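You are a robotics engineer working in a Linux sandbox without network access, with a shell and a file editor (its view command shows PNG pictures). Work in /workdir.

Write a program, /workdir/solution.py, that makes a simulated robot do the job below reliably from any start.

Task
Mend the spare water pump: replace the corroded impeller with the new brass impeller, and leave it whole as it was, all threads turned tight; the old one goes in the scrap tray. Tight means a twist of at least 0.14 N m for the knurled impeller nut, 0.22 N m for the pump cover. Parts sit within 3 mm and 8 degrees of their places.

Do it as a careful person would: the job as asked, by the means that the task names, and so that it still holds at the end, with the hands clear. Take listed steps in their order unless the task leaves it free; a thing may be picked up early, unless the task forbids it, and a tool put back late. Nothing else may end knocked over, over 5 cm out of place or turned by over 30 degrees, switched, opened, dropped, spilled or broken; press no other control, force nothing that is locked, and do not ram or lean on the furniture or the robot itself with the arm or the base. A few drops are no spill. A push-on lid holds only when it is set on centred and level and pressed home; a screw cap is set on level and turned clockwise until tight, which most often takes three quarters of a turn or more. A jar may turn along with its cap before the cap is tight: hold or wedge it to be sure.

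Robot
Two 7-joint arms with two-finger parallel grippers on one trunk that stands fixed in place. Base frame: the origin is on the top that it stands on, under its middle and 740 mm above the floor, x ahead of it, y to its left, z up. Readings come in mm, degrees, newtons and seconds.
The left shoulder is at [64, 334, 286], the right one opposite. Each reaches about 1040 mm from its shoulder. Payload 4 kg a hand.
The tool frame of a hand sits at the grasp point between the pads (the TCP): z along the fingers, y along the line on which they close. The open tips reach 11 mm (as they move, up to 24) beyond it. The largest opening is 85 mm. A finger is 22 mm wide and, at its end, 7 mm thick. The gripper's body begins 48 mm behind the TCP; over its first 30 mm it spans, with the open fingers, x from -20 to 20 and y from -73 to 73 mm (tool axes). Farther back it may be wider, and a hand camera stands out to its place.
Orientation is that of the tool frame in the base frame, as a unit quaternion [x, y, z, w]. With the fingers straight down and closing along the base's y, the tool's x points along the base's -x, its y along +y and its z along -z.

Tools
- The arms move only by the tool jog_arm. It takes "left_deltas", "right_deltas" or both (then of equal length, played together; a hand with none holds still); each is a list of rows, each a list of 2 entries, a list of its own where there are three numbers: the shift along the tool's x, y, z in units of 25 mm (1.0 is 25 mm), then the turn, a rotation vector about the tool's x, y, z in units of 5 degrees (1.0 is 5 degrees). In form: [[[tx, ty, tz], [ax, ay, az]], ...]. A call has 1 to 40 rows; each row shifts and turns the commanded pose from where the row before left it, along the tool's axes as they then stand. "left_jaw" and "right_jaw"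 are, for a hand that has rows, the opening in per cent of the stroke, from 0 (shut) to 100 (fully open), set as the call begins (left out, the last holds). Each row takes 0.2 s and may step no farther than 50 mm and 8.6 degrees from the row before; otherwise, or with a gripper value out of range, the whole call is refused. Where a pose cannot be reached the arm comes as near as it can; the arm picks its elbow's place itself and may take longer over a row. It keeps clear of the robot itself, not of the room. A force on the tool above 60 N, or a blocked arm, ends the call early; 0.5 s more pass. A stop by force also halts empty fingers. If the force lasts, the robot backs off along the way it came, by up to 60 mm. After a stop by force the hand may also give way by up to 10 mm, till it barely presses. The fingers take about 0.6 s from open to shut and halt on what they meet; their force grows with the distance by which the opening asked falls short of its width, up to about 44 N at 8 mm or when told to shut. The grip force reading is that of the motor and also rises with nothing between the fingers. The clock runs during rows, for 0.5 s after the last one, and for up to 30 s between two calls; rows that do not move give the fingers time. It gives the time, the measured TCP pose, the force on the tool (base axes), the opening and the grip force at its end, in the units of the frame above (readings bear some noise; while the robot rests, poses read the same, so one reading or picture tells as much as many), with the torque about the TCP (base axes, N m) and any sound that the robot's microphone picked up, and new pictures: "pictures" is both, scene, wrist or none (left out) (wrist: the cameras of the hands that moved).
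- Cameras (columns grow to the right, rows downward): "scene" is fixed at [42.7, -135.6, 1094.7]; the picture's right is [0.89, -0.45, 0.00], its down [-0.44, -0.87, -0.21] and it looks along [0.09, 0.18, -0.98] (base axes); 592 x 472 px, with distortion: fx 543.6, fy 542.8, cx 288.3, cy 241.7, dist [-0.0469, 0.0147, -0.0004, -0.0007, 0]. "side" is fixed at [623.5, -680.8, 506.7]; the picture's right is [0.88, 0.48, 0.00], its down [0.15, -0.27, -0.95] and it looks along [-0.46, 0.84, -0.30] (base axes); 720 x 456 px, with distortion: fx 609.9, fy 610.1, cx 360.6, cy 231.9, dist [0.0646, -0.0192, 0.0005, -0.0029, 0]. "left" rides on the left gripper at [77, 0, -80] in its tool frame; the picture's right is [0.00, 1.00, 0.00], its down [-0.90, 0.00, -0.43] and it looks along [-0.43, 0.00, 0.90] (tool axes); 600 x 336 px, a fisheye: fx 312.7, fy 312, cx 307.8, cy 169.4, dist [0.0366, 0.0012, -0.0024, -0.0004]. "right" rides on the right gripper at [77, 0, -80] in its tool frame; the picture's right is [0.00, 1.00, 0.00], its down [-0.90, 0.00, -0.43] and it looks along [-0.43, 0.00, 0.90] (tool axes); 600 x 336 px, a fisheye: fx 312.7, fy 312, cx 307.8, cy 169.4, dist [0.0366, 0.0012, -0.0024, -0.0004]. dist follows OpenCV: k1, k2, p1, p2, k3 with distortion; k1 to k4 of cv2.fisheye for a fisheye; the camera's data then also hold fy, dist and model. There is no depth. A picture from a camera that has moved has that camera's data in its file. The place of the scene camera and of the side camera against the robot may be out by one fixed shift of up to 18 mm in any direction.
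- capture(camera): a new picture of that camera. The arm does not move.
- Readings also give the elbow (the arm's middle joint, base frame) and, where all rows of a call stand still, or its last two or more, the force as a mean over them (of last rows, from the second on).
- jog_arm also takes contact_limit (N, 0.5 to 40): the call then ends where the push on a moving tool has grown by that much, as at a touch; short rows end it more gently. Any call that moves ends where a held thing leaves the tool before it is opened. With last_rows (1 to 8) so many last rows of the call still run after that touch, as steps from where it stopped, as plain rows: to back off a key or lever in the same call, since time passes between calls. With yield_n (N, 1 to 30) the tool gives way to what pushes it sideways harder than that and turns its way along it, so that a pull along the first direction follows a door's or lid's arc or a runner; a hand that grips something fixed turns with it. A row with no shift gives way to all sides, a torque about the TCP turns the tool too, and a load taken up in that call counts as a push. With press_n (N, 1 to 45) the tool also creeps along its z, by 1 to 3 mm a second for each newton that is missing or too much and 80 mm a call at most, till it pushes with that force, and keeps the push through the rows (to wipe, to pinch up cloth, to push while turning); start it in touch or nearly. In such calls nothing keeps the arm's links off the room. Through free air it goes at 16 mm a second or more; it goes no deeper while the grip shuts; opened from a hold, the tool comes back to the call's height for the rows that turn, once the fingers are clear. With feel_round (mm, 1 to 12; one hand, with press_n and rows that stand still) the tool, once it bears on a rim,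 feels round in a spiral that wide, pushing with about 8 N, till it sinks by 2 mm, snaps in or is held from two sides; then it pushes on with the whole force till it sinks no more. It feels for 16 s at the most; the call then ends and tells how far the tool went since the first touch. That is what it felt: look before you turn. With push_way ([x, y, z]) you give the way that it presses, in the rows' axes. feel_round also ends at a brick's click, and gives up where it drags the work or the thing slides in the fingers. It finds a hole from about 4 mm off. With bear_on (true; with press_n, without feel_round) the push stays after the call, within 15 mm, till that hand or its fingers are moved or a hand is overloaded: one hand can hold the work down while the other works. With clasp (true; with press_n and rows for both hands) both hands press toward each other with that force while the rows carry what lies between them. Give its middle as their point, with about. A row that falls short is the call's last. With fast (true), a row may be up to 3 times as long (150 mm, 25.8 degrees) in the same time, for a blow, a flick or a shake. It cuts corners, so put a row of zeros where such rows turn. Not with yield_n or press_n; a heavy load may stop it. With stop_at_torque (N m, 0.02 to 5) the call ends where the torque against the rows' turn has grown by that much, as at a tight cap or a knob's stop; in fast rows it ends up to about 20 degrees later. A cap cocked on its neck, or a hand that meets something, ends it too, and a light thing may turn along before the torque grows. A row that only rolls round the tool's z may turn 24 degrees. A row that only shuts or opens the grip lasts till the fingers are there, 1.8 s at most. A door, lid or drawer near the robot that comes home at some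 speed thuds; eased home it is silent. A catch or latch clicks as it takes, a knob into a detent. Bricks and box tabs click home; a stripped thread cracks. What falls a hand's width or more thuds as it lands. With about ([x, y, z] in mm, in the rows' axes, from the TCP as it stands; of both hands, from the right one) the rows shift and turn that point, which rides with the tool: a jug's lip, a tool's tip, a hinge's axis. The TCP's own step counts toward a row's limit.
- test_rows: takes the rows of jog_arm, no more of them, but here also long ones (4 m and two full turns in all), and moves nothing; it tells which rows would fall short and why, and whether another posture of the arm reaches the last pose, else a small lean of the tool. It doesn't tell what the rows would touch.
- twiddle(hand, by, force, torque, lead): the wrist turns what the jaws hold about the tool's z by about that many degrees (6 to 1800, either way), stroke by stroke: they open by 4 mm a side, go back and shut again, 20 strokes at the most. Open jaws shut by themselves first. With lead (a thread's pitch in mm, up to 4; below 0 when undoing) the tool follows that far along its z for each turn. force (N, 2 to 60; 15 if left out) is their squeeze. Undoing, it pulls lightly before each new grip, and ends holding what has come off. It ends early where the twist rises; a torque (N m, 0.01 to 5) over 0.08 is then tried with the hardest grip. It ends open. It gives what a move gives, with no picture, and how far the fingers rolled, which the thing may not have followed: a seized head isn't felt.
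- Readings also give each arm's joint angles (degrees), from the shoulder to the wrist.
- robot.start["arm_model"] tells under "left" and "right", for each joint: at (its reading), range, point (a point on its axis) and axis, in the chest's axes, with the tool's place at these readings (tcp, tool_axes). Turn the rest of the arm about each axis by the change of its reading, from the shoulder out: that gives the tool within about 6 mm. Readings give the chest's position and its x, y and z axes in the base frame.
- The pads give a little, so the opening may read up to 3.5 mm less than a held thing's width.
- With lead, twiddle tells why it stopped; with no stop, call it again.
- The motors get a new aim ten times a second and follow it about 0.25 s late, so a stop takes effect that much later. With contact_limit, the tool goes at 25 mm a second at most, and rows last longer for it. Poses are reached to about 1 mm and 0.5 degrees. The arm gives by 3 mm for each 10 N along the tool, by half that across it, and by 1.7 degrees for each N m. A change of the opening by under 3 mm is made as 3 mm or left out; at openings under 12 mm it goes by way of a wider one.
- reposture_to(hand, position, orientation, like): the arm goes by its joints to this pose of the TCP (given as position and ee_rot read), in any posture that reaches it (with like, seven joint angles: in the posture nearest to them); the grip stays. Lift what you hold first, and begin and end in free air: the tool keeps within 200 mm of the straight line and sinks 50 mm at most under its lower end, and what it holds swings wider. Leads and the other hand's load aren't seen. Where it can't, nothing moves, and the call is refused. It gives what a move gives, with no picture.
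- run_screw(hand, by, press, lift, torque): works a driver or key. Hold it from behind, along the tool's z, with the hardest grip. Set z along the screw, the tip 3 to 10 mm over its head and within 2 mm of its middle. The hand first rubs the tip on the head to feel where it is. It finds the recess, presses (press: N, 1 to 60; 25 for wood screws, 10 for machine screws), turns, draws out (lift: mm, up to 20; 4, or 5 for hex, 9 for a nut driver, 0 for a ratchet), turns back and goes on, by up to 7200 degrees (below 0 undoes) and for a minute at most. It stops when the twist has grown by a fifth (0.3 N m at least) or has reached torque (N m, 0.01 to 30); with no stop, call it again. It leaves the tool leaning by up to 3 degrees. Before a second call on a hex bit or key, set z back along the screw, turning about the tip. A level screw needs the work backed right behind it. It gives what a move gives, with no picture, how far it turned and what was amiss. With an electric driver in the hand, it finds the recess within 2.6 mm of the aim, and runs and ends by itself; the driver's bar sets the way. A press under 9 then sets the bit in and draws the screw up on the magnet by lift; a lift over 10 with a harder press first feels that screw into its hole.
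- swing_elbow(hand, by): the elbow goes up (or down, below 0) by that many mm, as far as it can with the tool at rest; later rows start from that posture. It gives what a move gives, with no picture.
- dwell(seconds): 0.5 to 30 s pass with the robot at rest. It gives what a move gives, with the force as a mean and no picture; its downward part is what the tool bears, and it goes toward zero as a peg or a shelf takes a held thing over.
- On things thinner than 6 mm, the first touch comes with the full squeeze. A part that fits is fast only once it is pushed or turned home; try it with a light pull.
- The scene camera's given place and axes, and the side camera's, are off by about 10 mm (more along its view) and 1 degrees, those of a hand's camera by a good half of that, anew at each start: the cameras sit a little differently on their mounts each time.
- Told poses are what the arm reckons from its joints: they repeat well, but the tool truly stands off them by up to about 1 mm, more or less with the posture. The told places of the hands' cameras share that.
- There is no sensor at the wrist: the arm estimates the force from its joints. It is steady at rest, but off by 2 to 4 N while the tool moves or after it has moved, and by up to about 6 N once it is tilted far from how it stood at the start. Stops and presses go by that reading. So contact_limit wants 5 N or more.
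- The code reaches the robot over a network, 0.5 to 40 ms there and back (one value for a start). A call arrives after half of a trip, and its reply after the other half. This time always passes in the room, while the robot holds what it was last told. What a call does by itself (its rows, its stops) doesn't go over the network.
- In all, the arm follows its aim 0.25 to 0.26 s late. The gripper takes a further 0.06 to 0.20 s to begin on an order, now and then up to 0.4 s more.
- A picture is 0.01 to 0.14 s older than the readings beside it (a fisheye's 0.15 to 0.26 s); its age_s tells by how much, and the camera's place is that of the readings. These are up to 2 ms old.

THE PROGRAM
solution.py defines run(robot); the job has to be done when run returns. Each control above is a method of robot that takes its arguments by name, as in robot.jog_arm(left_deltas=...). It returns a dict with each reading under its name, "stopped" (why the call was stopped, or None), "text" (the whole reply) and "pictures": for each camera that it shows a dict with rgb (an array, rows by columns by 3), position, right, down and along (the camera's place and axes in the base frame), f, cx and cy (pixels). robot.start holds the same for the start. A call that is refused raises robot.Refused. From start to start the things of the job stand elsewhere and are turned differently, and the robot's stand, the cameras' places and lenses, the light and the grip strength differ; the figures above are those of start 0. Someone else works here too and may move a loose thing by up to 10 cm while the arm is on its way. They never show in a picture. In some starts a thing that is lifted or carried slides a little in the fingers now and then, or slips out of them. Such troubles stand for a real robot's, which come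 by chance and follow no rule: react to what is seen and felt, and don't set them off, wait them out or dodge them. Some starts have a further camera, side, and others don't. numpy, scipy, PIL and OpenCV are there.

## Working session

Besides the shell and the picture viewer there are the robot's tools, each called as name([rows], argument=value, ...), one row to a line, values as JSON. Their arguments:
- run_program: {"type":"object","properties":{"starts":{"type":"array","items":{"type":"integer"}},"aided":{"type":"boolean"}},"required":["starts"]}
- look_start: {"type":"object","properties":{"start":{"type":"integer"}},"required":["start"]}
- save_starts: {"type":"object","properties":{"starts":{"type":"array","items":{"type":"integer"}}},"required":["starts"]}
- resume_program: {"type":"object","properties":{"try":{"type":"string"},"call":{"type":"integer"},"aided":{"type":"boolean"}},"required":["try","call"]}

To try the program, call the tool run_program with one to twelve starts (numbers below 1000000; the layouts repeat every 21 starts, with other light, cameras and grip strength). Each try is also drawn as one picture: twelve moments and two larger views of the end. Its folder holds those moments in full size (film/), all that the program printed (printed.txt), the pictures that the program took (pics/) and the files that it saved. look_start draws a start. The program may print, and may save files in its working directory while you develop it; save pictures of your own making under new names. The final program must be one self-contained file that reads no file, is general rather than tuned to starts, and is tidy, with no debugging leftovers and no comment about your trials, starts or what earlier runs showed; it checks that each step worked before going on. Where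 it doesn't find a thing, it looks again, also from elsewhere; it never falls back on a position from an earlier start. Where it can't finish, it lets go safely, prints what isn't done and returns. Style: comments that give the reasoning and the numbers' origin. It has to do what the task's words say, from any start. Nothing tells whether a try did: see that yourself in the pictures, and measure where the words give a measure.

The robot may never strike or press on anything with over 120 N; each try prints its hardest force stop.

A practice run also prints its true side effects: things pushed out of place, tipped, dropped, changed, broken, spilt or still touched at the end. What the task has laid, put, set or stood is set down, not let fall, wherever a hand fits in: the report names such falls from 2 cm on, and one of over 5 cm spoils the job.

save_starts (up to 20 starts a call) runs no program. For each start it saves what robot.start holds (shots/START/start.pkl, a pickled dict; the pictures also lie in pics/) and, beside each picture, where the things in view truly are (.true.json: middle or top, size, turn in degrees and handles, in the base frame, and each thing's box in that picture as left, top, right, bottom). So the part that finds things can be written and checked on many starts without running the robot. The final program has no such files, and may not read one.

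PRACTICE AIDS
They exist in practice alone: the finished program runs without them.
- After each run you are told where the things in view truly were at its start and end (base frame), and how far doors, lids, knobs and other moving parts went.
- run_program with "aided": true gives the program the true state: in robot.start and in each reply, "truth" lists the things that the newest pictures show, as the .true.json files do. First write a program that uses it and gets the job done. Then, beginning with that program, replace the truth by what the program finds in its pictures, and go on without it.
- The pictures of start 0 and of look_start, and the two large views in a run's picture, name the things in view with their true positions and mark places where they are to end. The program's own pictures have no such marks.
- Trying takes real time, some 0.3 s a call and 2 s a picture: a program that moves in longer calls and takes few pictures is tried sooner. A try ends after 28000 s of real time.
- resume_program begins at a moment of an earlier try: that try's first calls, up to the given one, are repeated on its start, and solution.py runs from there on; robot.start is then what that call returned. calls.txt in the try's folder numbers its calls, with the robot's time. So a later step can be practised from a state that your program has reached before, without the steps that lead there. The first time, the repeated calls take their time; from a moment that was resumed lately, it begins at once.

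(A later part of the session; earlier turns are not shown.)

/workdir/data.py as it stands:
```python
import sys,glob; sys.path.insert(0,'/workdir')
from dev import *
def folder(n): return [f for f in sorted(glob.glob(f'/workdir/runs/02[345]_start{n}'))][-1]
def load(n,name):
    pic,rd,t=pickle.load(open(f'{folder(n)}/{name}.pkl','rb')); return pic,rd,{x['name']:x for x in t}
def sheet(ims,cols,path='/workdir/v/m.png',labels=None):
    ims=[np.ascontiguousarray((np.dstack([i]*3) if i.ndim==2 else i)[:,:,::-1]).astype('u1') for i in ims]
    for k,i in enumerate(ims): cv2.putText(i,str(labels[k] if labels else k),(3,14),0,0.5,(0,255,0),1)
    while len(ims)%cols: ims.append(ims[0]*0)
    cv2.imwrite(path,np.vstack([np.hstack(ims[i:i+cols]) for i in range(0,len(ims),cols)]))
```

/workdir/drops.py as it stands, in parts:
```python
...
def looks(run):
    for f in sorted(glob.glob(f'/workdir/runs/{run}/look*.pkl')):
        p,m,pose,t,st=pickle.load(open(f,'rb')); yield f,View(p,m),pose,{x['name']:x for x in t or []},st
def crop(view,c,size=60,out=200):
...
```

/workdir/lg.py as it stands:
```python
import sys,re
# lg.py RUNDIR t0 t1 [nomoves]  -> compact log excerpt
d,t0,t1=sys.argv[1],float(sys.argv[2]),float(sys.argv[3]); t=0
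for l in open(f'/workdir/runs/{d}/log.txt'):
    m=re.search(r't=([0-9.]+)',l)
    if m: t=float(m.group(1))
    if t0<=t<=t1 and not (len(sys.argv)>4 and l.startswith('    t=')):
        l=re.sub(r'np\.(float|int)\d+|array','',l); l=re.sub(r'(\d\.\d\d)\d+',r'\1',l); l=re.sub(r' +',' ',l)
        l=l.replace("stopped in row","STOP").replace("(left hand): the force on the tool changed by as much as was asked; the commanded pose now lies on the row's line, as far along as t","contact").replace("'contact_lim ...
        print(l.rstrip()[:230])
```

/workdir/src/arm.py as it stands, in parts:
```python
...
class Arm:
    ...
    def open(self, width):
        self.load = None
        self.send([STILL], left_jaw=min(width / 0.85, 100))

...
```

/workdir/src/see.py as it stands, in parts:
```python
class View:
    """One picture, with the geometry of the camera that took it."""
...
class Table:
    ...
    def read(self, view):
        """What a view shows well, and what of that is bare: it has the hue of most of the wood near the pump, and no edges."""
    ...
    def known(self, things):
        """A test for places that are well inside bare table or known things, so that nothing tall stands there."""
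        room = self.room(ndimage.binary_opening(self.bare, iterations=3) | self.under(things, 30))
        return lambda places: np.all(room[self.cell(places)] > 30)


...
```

```bash
cd /workdir && python3 lg.py 033_start1 60 700 x | grep -v "LOOK" | cut -c1-190 | head -150
```

```text
GYM tip brass impeller
> pick:brass impeller t=109
 ROUTE [254.3 -57. ] slant -38 (-38, 22.3, 4, (([295.9, -60.4, 77.4]), (-4.71), 38)) tests 1
>> spot:brass impeller t=114
 FIT 0.62 (([255.5, -57. ]), ([0., 0., 1.]), 0)
 PART True [254.7 -57. ] g0 tilt 0 yaw -2 False true (([254., -56., 12.]), 65.0, 0) cpu 0.1
 ROUTE [280.4 29.3] slant -38 (-38, 22.3, 4, (([282.5, 98.7, 59.9]), (-91.76), -58)) tests 3
> recover:brass impeller t=135
>> find_part:brass impeller t=143
 PART None [278.2 17.6] g0 tilt 128 yaw 90 False true (([278., 19., 16.]), 13.0, 129) cpu 5.1
 PART None [278.2 17.6] g0 tilt 128 yaw 90 False true (([278., 19., 16.]), 13.0, 129) cpu 5.1
> find_part:brass impeller t=157
 PART None [277.2 17.6] g0 tilt 128 yaw 90 False true (([278., 19., 16.]), 13.0, 129) cpu 6.5
GYM invert brass impeller
> pick:brass impeller t=173
 ROUTE [277.2 17.6] slant 166 None tests 0
 ROUTE [277.2 17.6] slant -166 None tests 0
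 ROUTE [277.2 17.6] slant -148 (-148, 52, 4, (([277.2, -11.7, 83.5]), (-90.0), 20)) tests 1
>> spot:brass impeller t=177
 FIT 0.84 (([278.4, 16.5]), ([ 0. , 0.8, -0.6]), 0)
 PART True [278.4 16.5] g0 tilt 128 yaw 90 False true (([278., 19., 16.]), 13.0, 129) cpu 0.2
 !! pick Slip('the fingers missed the brass impeller')
> recover:brass impeller t=183
>> find_part:brass impeller t=188
 PART None [277.4 18.1] g0 tilt 128 yaw 90 False true (([278., 20., 16.]), 13.0, 129) cpu 6.0
 PART None [277.4 18.1] g0 tilt 128 yaw 90 False true (([278., 20., 16.]), 13.0, 129) cpu 6.0
> pick:brass impeller t=202
 ROUTE [277.4 18.1] slant 166 None tests 0
 ROUTE [277.4 18.1] slant -166 None tests 0
 ROUTE [277.4 18.1] slant -148 (-148, 52, 4, (([277.4, -11.3, 83.5]), (-90.0), 20)) tests 1
>> spot:brass impeller t=205
 FIT 0.85 (([278.6, 16.9]), ([ 0. , 0.8, -0.6]), 0)
 PART True [278.6 16.9] g0 tilt 128 yaw 90 False true (([278., 20., 16.]), 13.0, 129) cpu 0.1
 !! pick Slip('the fingers missed the brass impeller')
> recover:brass impeller t=212
>> find_part:brass impeller t=218
 PART None [279.6 17.4] g0 tilt 128 yaw 90 False true (([281., 20., 16.]), 13.0, 129) cpu 32.4
 PART None [279.6 17.4] g0 tilt 128 yaw 90 False true (([281., 20., 16.]), 13.0, 129) cpu 32.4
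> pick:brass impeller t=313
 ROUTE [279.6 17.4] slant 166 None tests 0
 ROUTE [279.6 17.4] slant -166 None tests 0
 ROUTE [279.6 17.4] slant -148 (-148, 52, 4, (([279.6, -12. , 83.5]), (-90.0), 20)) tests 1
>> spot:brass impeller t=316
 FIT 0.84 (([282. , 16.2]), ([ 0.2, 0.8, -0.6]), 0)
 PART True [282. 16.2] g0 tilt 128 yaw 75 False true (([281., 20., 16.]), 13.0, 129) cpu 0.2
 ROUTE [280.4 9.3] slant -148 (-148, 52, 4, (([247.1, 18.2, 76.2]), (-15.0), -32)) tests 2
> recover:brass impeller t=327
>> find_part:brass impeller t=332
 PART None [195.3 -27.6] g0 tilt 0 yaw 23 False true (([196., -26., 12.]), -88.0, 0) cpu 28.9
 PART None [195.3 -27.6] g0 tilt 0 yaw 23 False true (([196., -26., 12.]), -88.0, 0) cpu 29.0
> find_part:brass impeller t=414
 PART None [195.6 -27.1] g0 tilt 0 yaw 21 False true (([196., -26., 12.]), -88.0, 0) cpu 7.8
GYM right brass impeller
> put_aside:pump cover t=429
>> take_out:pump cover t=429
>>> unscrew:pump cover t=438
 AXIS None [ 149.9 -130. ] [0.08, 2.89, 9.54, -0.58, 0.14, 0.07] ((-187.5), (37.5)) (([ 150., -129., 181.]), -88.0, 0)
>> lay_aside:pump cover t=477
 ROUTE [ -9.6 -150.7] slant 0 (0, 54.7, 4, (([ -9.6, -150.7, 121.5]), (-52.5), 0)) tests 1
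>>> spot:pump cover t=489
 FIT 0.80 (([ -9.7, -152.9]), ([0., 0., 1.]), 0)
 PART True [ -9.6 -152.2] g0 tilt 0 yaw -98 False true (([ -9., -152., 29.]), -178.0, 0) cpu 0.1
 = put_aside True
GYM tip pump cover
> pick:pump cover t=492
 ROUTE [ -9.6 -152.2] slant -38 (-38, 54.7, 5, (([ -62.1, -145.3, 108.5]), (-187.5), 38)) tests 12
>> spot:pump cover t=498
 FIT 0.59 (([ -9.6, -152.2]), ([0., 0., 1.]), 0)
 PART True [ -9.3 -152. ] g0 tilt 0 yaw -98 False true (([ -9., -152., 29.]), -178.0, 0) cpu 0.1
 ROUTE [ -19.6 -150.7] slant -38 None tests 35
 ROUTE [ -39.6 -180.7] slant -38 None tests 33
 ROUTE [ -59.6 -150.7] slant -38 None tests 42
 ROUTE [ -9.6 -200.7] slant -38 None tests 49
> lay_aside:pump cover t=506
 ROUTE [ -19.6 -150.7] slant -38 None tests 2
 ROUTE [ -39.6 -180.7] slant -38 None tests 2
 ROUTE [ -59.6 -150.7] slant -38 None tests 2
 ROUTE [ -9.6 -200.7] slant -38 None tests 3
 ROUTE [ -69.6 -200.7] slant -38 None tests 1
 ROUTE [ -39.6 -220.7] slant -38 None tests 5
 ROUTE [ -69.6 -240.7] slant -38 None tests 3
 ROUTE [ -69.6 -280.7] slant -38 None tests 2
 ROUTE [ 10.4 -170.7] slant -38 None tests 1
 ROUTE [ -99.6 -300.7] slant -38 None tests 3
 ROUTE [ -39.6 -120.7] slant -38 None tests 1
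 ROUTE [ 10.4 -130.7] slant -38 None tests 1
 ROUTE [ -99.6 -260.7] slant -38 (-38, 54.7, 4, (([ -57.6, -228.5, 108.5]), (37.5), 38)) tests 4
>> spot:pump cover t=529
 FIT 0.62 (([-103.5, -265.1]), ([0., 0., 1.]), 0)
 PART True [-102. -264.7] g0 tilt 0 yaw 128 False true (([-102., -265., 29.]), 46.0, 0) cpu 0.1
> pick:pump cover t=532
 ROUTE [-102. -264.7] slant -38 (-38, 54.7, 4, (([ -60. , -232.4, 108.5]), (37.5), 38)) tests 2
>> spot:pump cover t=535
 FIT 0.62 (([-102. , -264.7]), ([0., 0., 1.]), 0)
 PART True [-101.4 -264.8] g0 tilt 0 yaw 128 False true (([-102., -265., 29.]), 46.0, 0) cpu 0.1
 ROUTE [ -89.6 -260.7] slant -38 None tests 41
 ROUTE [ -69.6 -230.7] slant -38 None tests 43
 ROUTE [ -99.6 -300.7] slant -38 None tests 60
 ROUTE [ -29.6 -230.7] slant -38 None tests 48
> lay_aside:pump cover t=543
 ROUTE [ -89.6 -260.7] slant -38 None tests 3
 ROUTE [ -69.6 -230.7] slant -38 None tests 4
 ROUTE [ -99.6 -300.7] slant -38 None tests 3
 ROUTE [ -29.6 -230.7] slant -38 None tests 3
 ROUTE [ -69.6 -190.7] slant -38 None tests 1
 ROUTE [ -29.6 -190.7] slant -38 None tests 2
 ROUTE [ 0.4 -210.7] slant -38 None tests 2
 ROUTE [ -49.6 -160.7] slant -38 None tests 1
 ROUTE [ -49.6 -260.7] slant -38 None tests 3
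 ROUTE [ -9.6 -160.7] slant -38 None tests 2
 ROUTE [-139.6 -310.7] slant -38 None tests 4
 ROUTE [ -59.6 -300.7] slant -38 (-38, 54.7, 5, (([ -52.7, -248.2, 108.5]), (82.5), 38)) tests 1
>> spot:pump cover t=559
 FIT 0.65 (([ -60.3, -306.1]), ([0., 0., 1.]), 0)
 PART True [ -60.2 -302.9] g0 tilt 0 yaw 172 False true (([ -60., -303., 29.]), 91.0, 0) cpu 0.1
> pick:pump cover t=564
 ROUTE [ -60.2 -302.9] slant -38 (-38, 54.7, 4, (([ -53.2, -250.4, 108.5]), (82.5), 38)) tests 2
>> spot:pump cover t=568
 FIT 0.68 (([ -60.2, -307.3]), ([0., 0., 1.]), 0)
 PART True [ -59.9 -303.2] g0 tilt 0 yaw 172 False true (([ -60., -303., 29.]), 91.0, 0) cpu 0.1
 ROUTE [ -69.6 -280.7] slant -38 None tests 40
 ROUTE [ -99.6 -300.7] slant -38 None tests 60
 ROUTE [ -59.6 -240.7] slant -38 None tests 42
 ROUTE [ -29.6 -220.7] slant -38 None tests 48
> lay_aside:pump cover t=576
 ROUTE [ -69.6 -280.7] slant -38 None tests 3
 ROUTE [ -99.6 -300.7] slant -38 None tests 3
 ROUTE [ -59.6 -240.7] slant -38 None tests 3
 ROUTE [ -29.6 -220.7] slant -38 None tests 4
 ROUTE [ -59.6 -200.7] slant -38 None tests 2
 ROUTE [ -9.6 -190.7] slant -38 None tests 2
 ROUTE [ -39.6 -170.7] slant -38 None tests 1
 ROUTE [ -99.6 -260.7] slant -38 (-38, 54.7, 5, (([ -57.6, -228.5, 108.5]), (37.5), 38)) tests 1
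>> spot:pump cover t=590
 FIT 0.60 (([-100.7, -264.2]), ([0., 0., 1.]), 0)
 PART True [-100.5 -262.7] g0 tilt 0 yaw 128 False true (([-100., -263., 29.]), 46.0, 0) cpu 0.1
> pick:pump cover t=595
 ROUTE [-100.5 -262.7] slant -38 (-38, 54.7, 4, (([ -58.4, -230.5, 108.5]), (37.5), 38)) tests 2
>> spot:pump cover t=598
 FIT 0.63 (([-100.5, -262.7]), ([0., 0., 1.]), 0)
 PART True [-100. -262.1] g0 tilt 0 yaw 128 False true (([-100., -263., 29.]), 46.0, 0) cpu 0.1
 ROUTE [ -89.6 -260.7] slant -38 None tests 41
 ROUTE [ -69.6 -230.7] slant -38 None tests 43
 ROUTE [ -89.6 -300.7] slant -38 None tests 49
 ROUTE [ -29.6 -230.7] slant -38 None tests 48
> lay_aside:pump cover t=606
 ROUTE [ -89.6 -260.7] slant -38 None tests 3
 ROUTE [ -69.6 -230.7] slant -38 None tests 4
 ROUTE [ -89.6 -300.7] slant -38 None tests 3
 ROUTE [ -29.6 -230.7] slant -38 None tests 3
```

```bash
cd /workdir && python3 lg.py 033_start1 124 136 | cut -c1-200; echo; python3 lg.py 033_start1 177 184 | cut -c1-200; echo; python3 lg.py 033_start1 207 213| cut -c1-200; echo;  python3 lg.py 033_start1 317 328| cut -c1-200; echo; tail -12 runs/033_start1/log.txt | cut -c1-220; echo; python3 lg.py 033_start2 60 700 x | grep -v "LOOK" | cut -c1-170 | head -60
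```

```text
 t=124.6 n=19 p=[ 153.1 -130. 238.4] d=[2.7 0.7 0.7] yaw=-5 F=[7.4, 1.3, -0.7] Tz=-0.02 w=22.0 g=31.4
 t=131.7 n=30 p=[281.8 98.9 59.9] d=[-0.7 0.2 0. ] yaw=-92 lean=-58 F=[-0.1, 0.4, 1.5] Tz=-0.01 w=22.0 g=31.2
 t=135.4 n=16 {cl: 7} p=[280.1 46. 26.5] d=[-0.8 0.7 0. ] yaw=-92 lean=-58 F=[-1.3, 1.6, 2.1] Tz=0.31 w=22.0 g=31.9
> recover:brass impeller t=135

 t=177.0 n=10 p=[276.8 -11.4 83.5] d=[-0.4 0.3 0. ] yaw=-90 lean=20 F=[1.2, -1.3, 1.0] Tz=-0.05 w=66.0 g=0.0
>> spot:brass impeller t=177
 t=177.7 n=1 p=[277. -11.5 83.9] d=[-0.2 0.2 0.4] yaw=-90 lean=20 F=[1.2, -1.2, 1.1] Tz=-0.05 w=66.0 g=0.0
 LOOK 23
 FIT 0.84 (([278.4, 16.5]), ([ 0. , 0.8, -0.6]), 0)
 PART True [278.4 16.5] g0 tilt 128 yaw 90 False true (([278., 19., 16.]), 13.0, 129) cpu 0.2
 t=178.6 n=1 p=[278.4 -13.5 83.9] d=[ 0. -0.6 0.4] yaw=-90 lean=20 F=[1.0, 0.5, 1.4] Tz=-0.04 w=66.0 g=0.0
 t=181.7 n=13 {cl: 7} p=[278.4 3.7 35.9] d=[ 0. -0.9 0.4] yaw=-90 lean=20 F=[0.8, -0.6, 1.7] Tz=0.06 w=66.0 g=0.0
 t=183.1 n=1 {jaw: 0} p=[278.5 3.7 35.8] d=[ 0.1 -0.9 0.3] yaw=-90 lean=20 F=[0.8, -0.5, 1.3] Tz=0.03 w=48.4 g=31.3
 !! pick Slip('the fingers missed the brass impeller')
> recover:brass impeller t=183
 t=184.0 n=1 {jaw: 73.41} p=[278.1 4.5 35.8] d=[-0.4 0.8 0. ] yaw=-90 lean=20 F=[0.4, -0.5, 1.0] Tz=0.01 w=62.5 g=0.0

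 t=207.0 n=1 p=[279.1 -12.2 83.8] d=[0.5 0.3 0.3] yaw=-90 lean=20 F=[0.3, -0.7, 0.4] Tz=0.05 w=66.4 g=0.1
 t=210.2 n=13 {cl: 7} p=[279.7 5.3 36. ] d=[1.1 0.3 0.5] yaw=-90 lean=20 F=[-0.2, 0.1, 0.8] Tz=0.09 w=66.4 g=0.0
 t=211.6 n=1 {jaw: 0} p=[279.7 5.2 36.2] d=[1.1 0.2 0.7] yaw=-90 lean=20 F=[0.5, 0.1, 1.1] Tz=0.1 w=48.0 g=32.1
 !! pick Slip('the fingers missed the brass impeller')
> recover:brass impeller t=212
 t=212.5 n=1 {jaw: 72.94} p=[279.7 5.1 36.1] d=[ 0. -0.1 -0.1] yaw=-90 lean=20 F=[0.4, -0.1, 0.9] Tz=0.1 w=62.5 g=0.0

 t=317.2 n=1 p=[280.3 -11.7 84.6] d=[0.7 0.3 1.1] yaw=-90 lean=20 F=[1.0, -1.3, 1.3] Tz=0.07 w=66.4 g=0.1
 LOOK 35
 FIT 0.84 (([282. , 16.2]), ([ 0.2, 0.8, -0.6]), 0)
 PART True [282. 16.2] g0 tilt 128 yaw 75 False true (([281., 20., 16.]), 13.0, 129) cpu 0.2
 t=318.3 n=2 p=[275.1 -12.4 84.2] d=[ 0.7 -0.3 0.7] yaw=-105 lean=20 F=[2.3, -0.4, 0.4] Tz=0.04 w=66.4 g=0.0
 t=321.4 n=13 {cl: 7} p=[279.5 4.5 36.4] d=[ 0.6 -0.2 0.9] yaw=-105 lean=20 F=[0.0, -0.3, 0.6] Tz=0.13 w=66.4 g=0.0
 t=323.0 n=1 {jaw: 0} p=[279.7 5. 37.3] d=[0.8 0.3 1.8] yaw=-105 lean=20 F=[0.0, 0.1, 3.1] Tz=0.09 w=49.5 g=31.5
 ROUTE [280.4 9.3] slant -148 (-148, 52, 4, (([247.1, 18.2, 76.2]), (-15.0), -32)) tests 2
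 t=326.9 n=16 p=[ 148.7 -130.9 224.7] d=[-1.7 -0.2 0.5] yaw=-90 F=[1.2, 0.8, 0.2] Tz=0.07 w=21.6 g=3.1 STOP 16 (left hand): the held thing left the tool; the commanded pose is now the measured one hea
> recover:brass impeller t=327
 t=328.0 n=1 {jaw: 41.88} p=[ 148.7 -130.8 224.8] d=[0. 0.1 0.1] yaw=-90 F=[0.3, 0.7, -0.1] Tz=0.07 w=35.2 g=0.1

    t=658.9 n=1 {'left_jaw': 80.82352941176471} p=[-103.1 -295.5   51.3] d=[-0.1  0.1 -0.2] yaw=38 lean=38 F=[1.2, 1.3, 2.7] Tz=0.15 w=69.3 g=0.1 
    t=659.8 n=2 {} p=[ -67.8 -267.2  107.6] d=[-0.2  1.3 -0.9] yaw=38 lean=38 F=[1.2, -0.9, 1.5] Tz=-0.13 w=69.3 g=0.0 
>> spot:pump cover t=660
    t=660.5 n=1 {} p=[ -67.8 -267.6  107.8] d=[-0.2  0.9 -0.7] yaw=38 lean=38 F=[1.4, -0.6, 1.8] Tz=-0.12 w=69.3 g=0.1 
    LOOK 56
    FIT 0.61 (array([-112. , -300.7]), array([0., 0., 1.]), 0)
    PART True [-110.6 -301. ] g0 tilt 0 yaw 128 False true (array([-110., -301.,   29.]), 46.0, 0)  cpu 0.1
    t=662.0 n=10 {} p=[ -57.6 -259.5  215.5] d=[-207.5 -129.5  -45.4] yaw=38 lean=0 F=[1.5, 0.0, 2.1] Tz=-0.12 w=69.3 g=0.1 
    !! lay_aside Trouble('the arm did not get where it was sent (out of reach)')
> let_go t=662
    t=662.7 n=16 {} p=[ -57.6 -259.4  215.7] d=[-207.5 -129.4  -45.2] yaw=38 lean=0 F=[1.5, 0.0, 2.1] Tz=-0.13 w=69.3 g=0.1 
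    !! let_go Trouble('the arm did not get where it was sent (out of reach)')

GYM tip brass impeller
> pick:brass impeller t=78
 ROUTE [ 244.3 -287.6] slant -38 (-38, 22.3, 4, (([ 278. , -263. , 77.4]), (36.12), 38)) tests 1
>> spot:brass impeller t=83
 FIT 0.54 (([ 245.5, -286.4]), ([0., 0., 1.]), 0)
 PART True [ 245.7 -286.8] g0 tilt 0 yaw -11 False true (([ 244., -289., 12.]), -33.0, 0) cpu 0.2
 ROUTE [ 160.2 -289.4] slant -38 (-38, 22.3, 4, (([ 174. , -221.3, 59.9]), (-101.49), -58)) tests 3
> recover:brass impeller t=105
>> find_part:brass impeller t=113
 PART None [ 158.4 -299.7] g0 tilt 128 yaw 75 False true (([ 156., -301., 16.]), 154.0, 129) cpu 31.4
 PART None [ 158.4 -299.7] g0 tilt 128 yaw 75 False true (([ 156., -301., 16.]), 154.0, 129) cpu 31.4
> find_part:brass impeller t=181
 PART None [ 158.2 -298.7] g0 tilt 128 yaw 75 False true (([ 156., -301., 16.]), 154.0, 129) cpu 26.6
GYM invert brass impeller
> pick:brass impeller t=240
 ROUTE [ 158.2 -298.7] slant 166 None tests 14
 ROUTE [ 158.2 -298.7] slant -166 None tests 7
 ROUTE [ 158.2 -298.7] slant -148 None tests 7
 ROUTE [ 158.2 -298.7] slant 148 None tests 14
 ROUTE [ 158.2 -298.7] slant 128 None tests 14
 ROUTE [ 158.2 -298.7] slant -128 None tests 7
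 ROUTE [ 158.2 -298.7] slant 108 None tests 18
 ROUTE [ 158.2 -298.7] slant -108 None tests 9
 ROUTE [ 158.2 -298.7] slant -90 None tests 9
 ROUTE [ 158.2 -298.7] slant 90 None tests 0
>> find_part:brass impeller t=240
 PART None [ 156.4 -299.6] g0 tilt 128 yaw 75 False true (([ 156., -301., 16.]), 154.0, 129) cpu 35.3
 ROUTE [ 156.4 -299.6] slant 166 None tests 14
 ROUTE [ 156.4 -299.6] slant -166 None tests 7
 ROUTE [ 156.4 -299.6] slant -148 None tests 7
 ROUTE [ 156.4 -299.6] slant 148 None tests 14
 ROUTE [ 156.4 -299.6] slant 128 None tests 14
 ROUTE [ 156.4 -299.6] slant -128 None tests 7
 ROUTE [ 156.4 -299.6] slant 108 None tests 18
 ROUTE [ 156.4 -299.6] slant -108 None tests 9
 ROUTE [ 156.4 -299.6] slant -90 None tests 9
 ROUTE [ 156.4 -299.6] slant 90 None tests 0
>> find_part:brass impeller t=319
 PART None [ 157.3 -299.2] g0 tilt 128 yaw 75 False true (([ 156., -301., 16.]), 154.0, 129) cpu 37.8
 ROUTE [ 157.3 -299.2] slant 166 None tests 14
 ROUTE [ 157.3 -299.2] slant -166 None tests 7
 ROUTE [ 157.3 -299.2] slant -148 None tests 7
 ROUTE [ 157.3 -299.2] slant 148 None tests 14
 ROUTE [ 157.3 -299.2] slant 128 None tests 14
 ROUTE [ 157.3 -299.2] slant -128 None tests 7
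 ROUTE [ 157.3 -299.2] slant 108 None tests 18
 ROUTE [ 157.3 -299.2] slant -108 None tests 9
 ROUTE [ 157.3 -299.2] slant -90 None tests 9
 ROUTE [ 157.3 -299.2] slant 90 None tests 0
>> find_part:brass impeller t=399
 !! find_part Trouble('the brass impeller is nowhere to be seen')
 !! pick Trouble('the brass impeller is nowhere to be seen')
> let_go t=473
```

```bash
cd /workdir
tail -5 runs/033_start1/calls.txt | cut -c1-700; python3 - <<'E'
import sys; sys.path.insert(0,'/workdir')
import re
s=open('/workdir/drops.py').read()
s=s.replace("p,m,pose,t,st=pickle.load(open(f,'rb')); yield f,View(p,m),pose,{x['name']:x for x in t or []},st","p,m,pose,t,st,*state=pickle.load(open(f,'rb')); v=View(p,m,*[x['shift'] for x in state]); v.state=state and state[0]; yield f,v,pose,{x['name']:x for x in t or []},st")
open('/workdir/drops.py','w').write(s)
from drops import *
L={f[-7:-4]:v for f,v,*_ in looks('033_start1')}; M={f[-7:-4]:v for f,v,*_ in looks('033_start2')}
ims=[L['018'].rgb,L['023'].rgb,L['056'].rgb,L['050'].rgb,M['019'].rgb,M['020'].rgb]
sheet(ims,3)
E
```

```text
1456 659.8 s jog_arm
1457 660.5 s jog_arm
1458 660.5 s capture
1459 662.0 s jog_arm
1460 662.7 s jog_arm
```

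View /workdir/v/m.png

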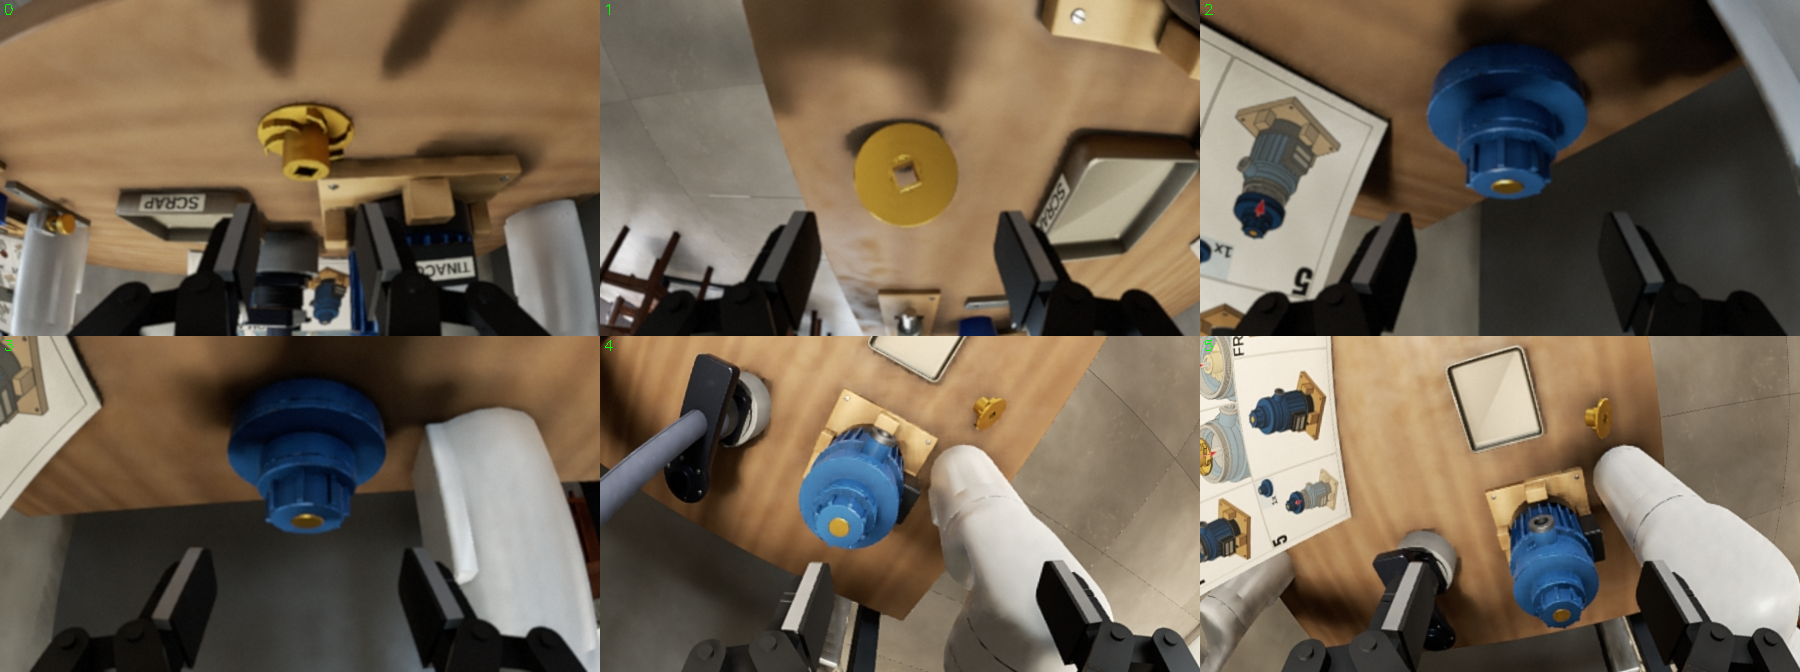

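```bash
cd /workdir && python3 lg.py 033_start1 640 660 | grep -v "None tests" | cut -c1-170 | head -40; grep -rh "out of reach\|would meet\|fall short\|falls short" runs/0[012]*/printed.txt | sed 's/[0-9.-]\+/N/g' | cut -c1-330 | sort | uniq -c | sort -rn | head -8
```

```text
 t=640.5 n=1 {jaw: 0} p=[-124. -309.1 52.8] d=[-0.2 -1. 1.4] yaw=38 lean=38 F=[0.2, 1.0, 2.1] Tz=0.09 w=55.7 g=31.8
> lay_aside:pump cover t=640
 ROUTE [-109.6 -300.7] slant -38 (-38, 54.7, 4, (([ -67.6, -268.5, 108.5]), (37.5), 38)) tests 1
 t=648.0 n=22 p=[ 150. -128. 259.5] d=[ 0.1 2. -1.4] yaw=38 F=[-0.4, 0.3, -1.2] Tz=-0.01 w=55.7 g=31.4
 t=652.1 n=18 p=[ -68.1 -267.8 108.1] d=[-0.5 0.7 -0.4] yaw=38 lean=38 F=[1.5, 1.5, -1.0] Tz=0.11 w=55.7 g=31.6
 t=656.9 n=22 {cl: 7} p=[-104.5 -296.2 52.6] d=[ 4.4 3.9 10.6] yaw=38 lean=38 F=[1.9, 1.3, 3.0] Tz=-0.04 w=55.7 g=31.6 STOP 21 contact
 t=658.0 n=4 {cl: 7} p=[-104.2 -296.1 52.5] d=[ 4.7 4. 10.5] yaw=38 lean=38 F=[1.9, 0.2, 1.5] Tz=0.06 w=55.7 g=31.9 STOP 3 contacth
 t=658.9 n=1 {jaw: 80.82} p=[-103.1 -295.5 51.3] d=[-0.1 0.1 -0.2] yaw=38 lean=38 F=[1.2, 1.3, 2.7] Tz=0.15 w=69.3 g=0.1
 t=659.8 n=2 p=[ -67.8 -267.2 107.6] d=[-0.2 1.3 -0.9] yaw=38 lean=38 F=[1.2, -0.9, 1.5] Tz=-0.13 w=69.3 g=0.0
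>> spot:pump cover t=660
     27      > left hand out of reach, approached as far as the arm can: row N (row N: the arm would meet the robot's body; short by N mm and N degrees)
     15 [N, N] N left hand would fall short: row N, N (row N: the arm would meet the robot's body; short by N mm and N degrees; no clear postu
      4 pump N left hand would fall short: row N (row N: the arm would meet the other arm; short by N mm and N degrees; another posture of 
      4      > left hand out of reach, approached as far as the arm can: row N (row N: the arm would meet the other arm; short by N mm and N degrees)
      3 pump N left hand would fall short: row N (row N: the arm would meet the other arm; short by N mm and N degrees; no clear posture rea
      2      > left hand out of reach, approached as far as the arm can: row N (row N: joint N, N at its end (N is at the shoulder); short by N mm and N degrees)
      1 pump N left hand would fall short: row N, N (row N: the arm would meet the robot's body; short by N mm and N degrees; another postur
      1 pump N left hand would fall short: row N (row N: the arm would meet the other arm; short by N mm and N degrees; no clear posture re
```

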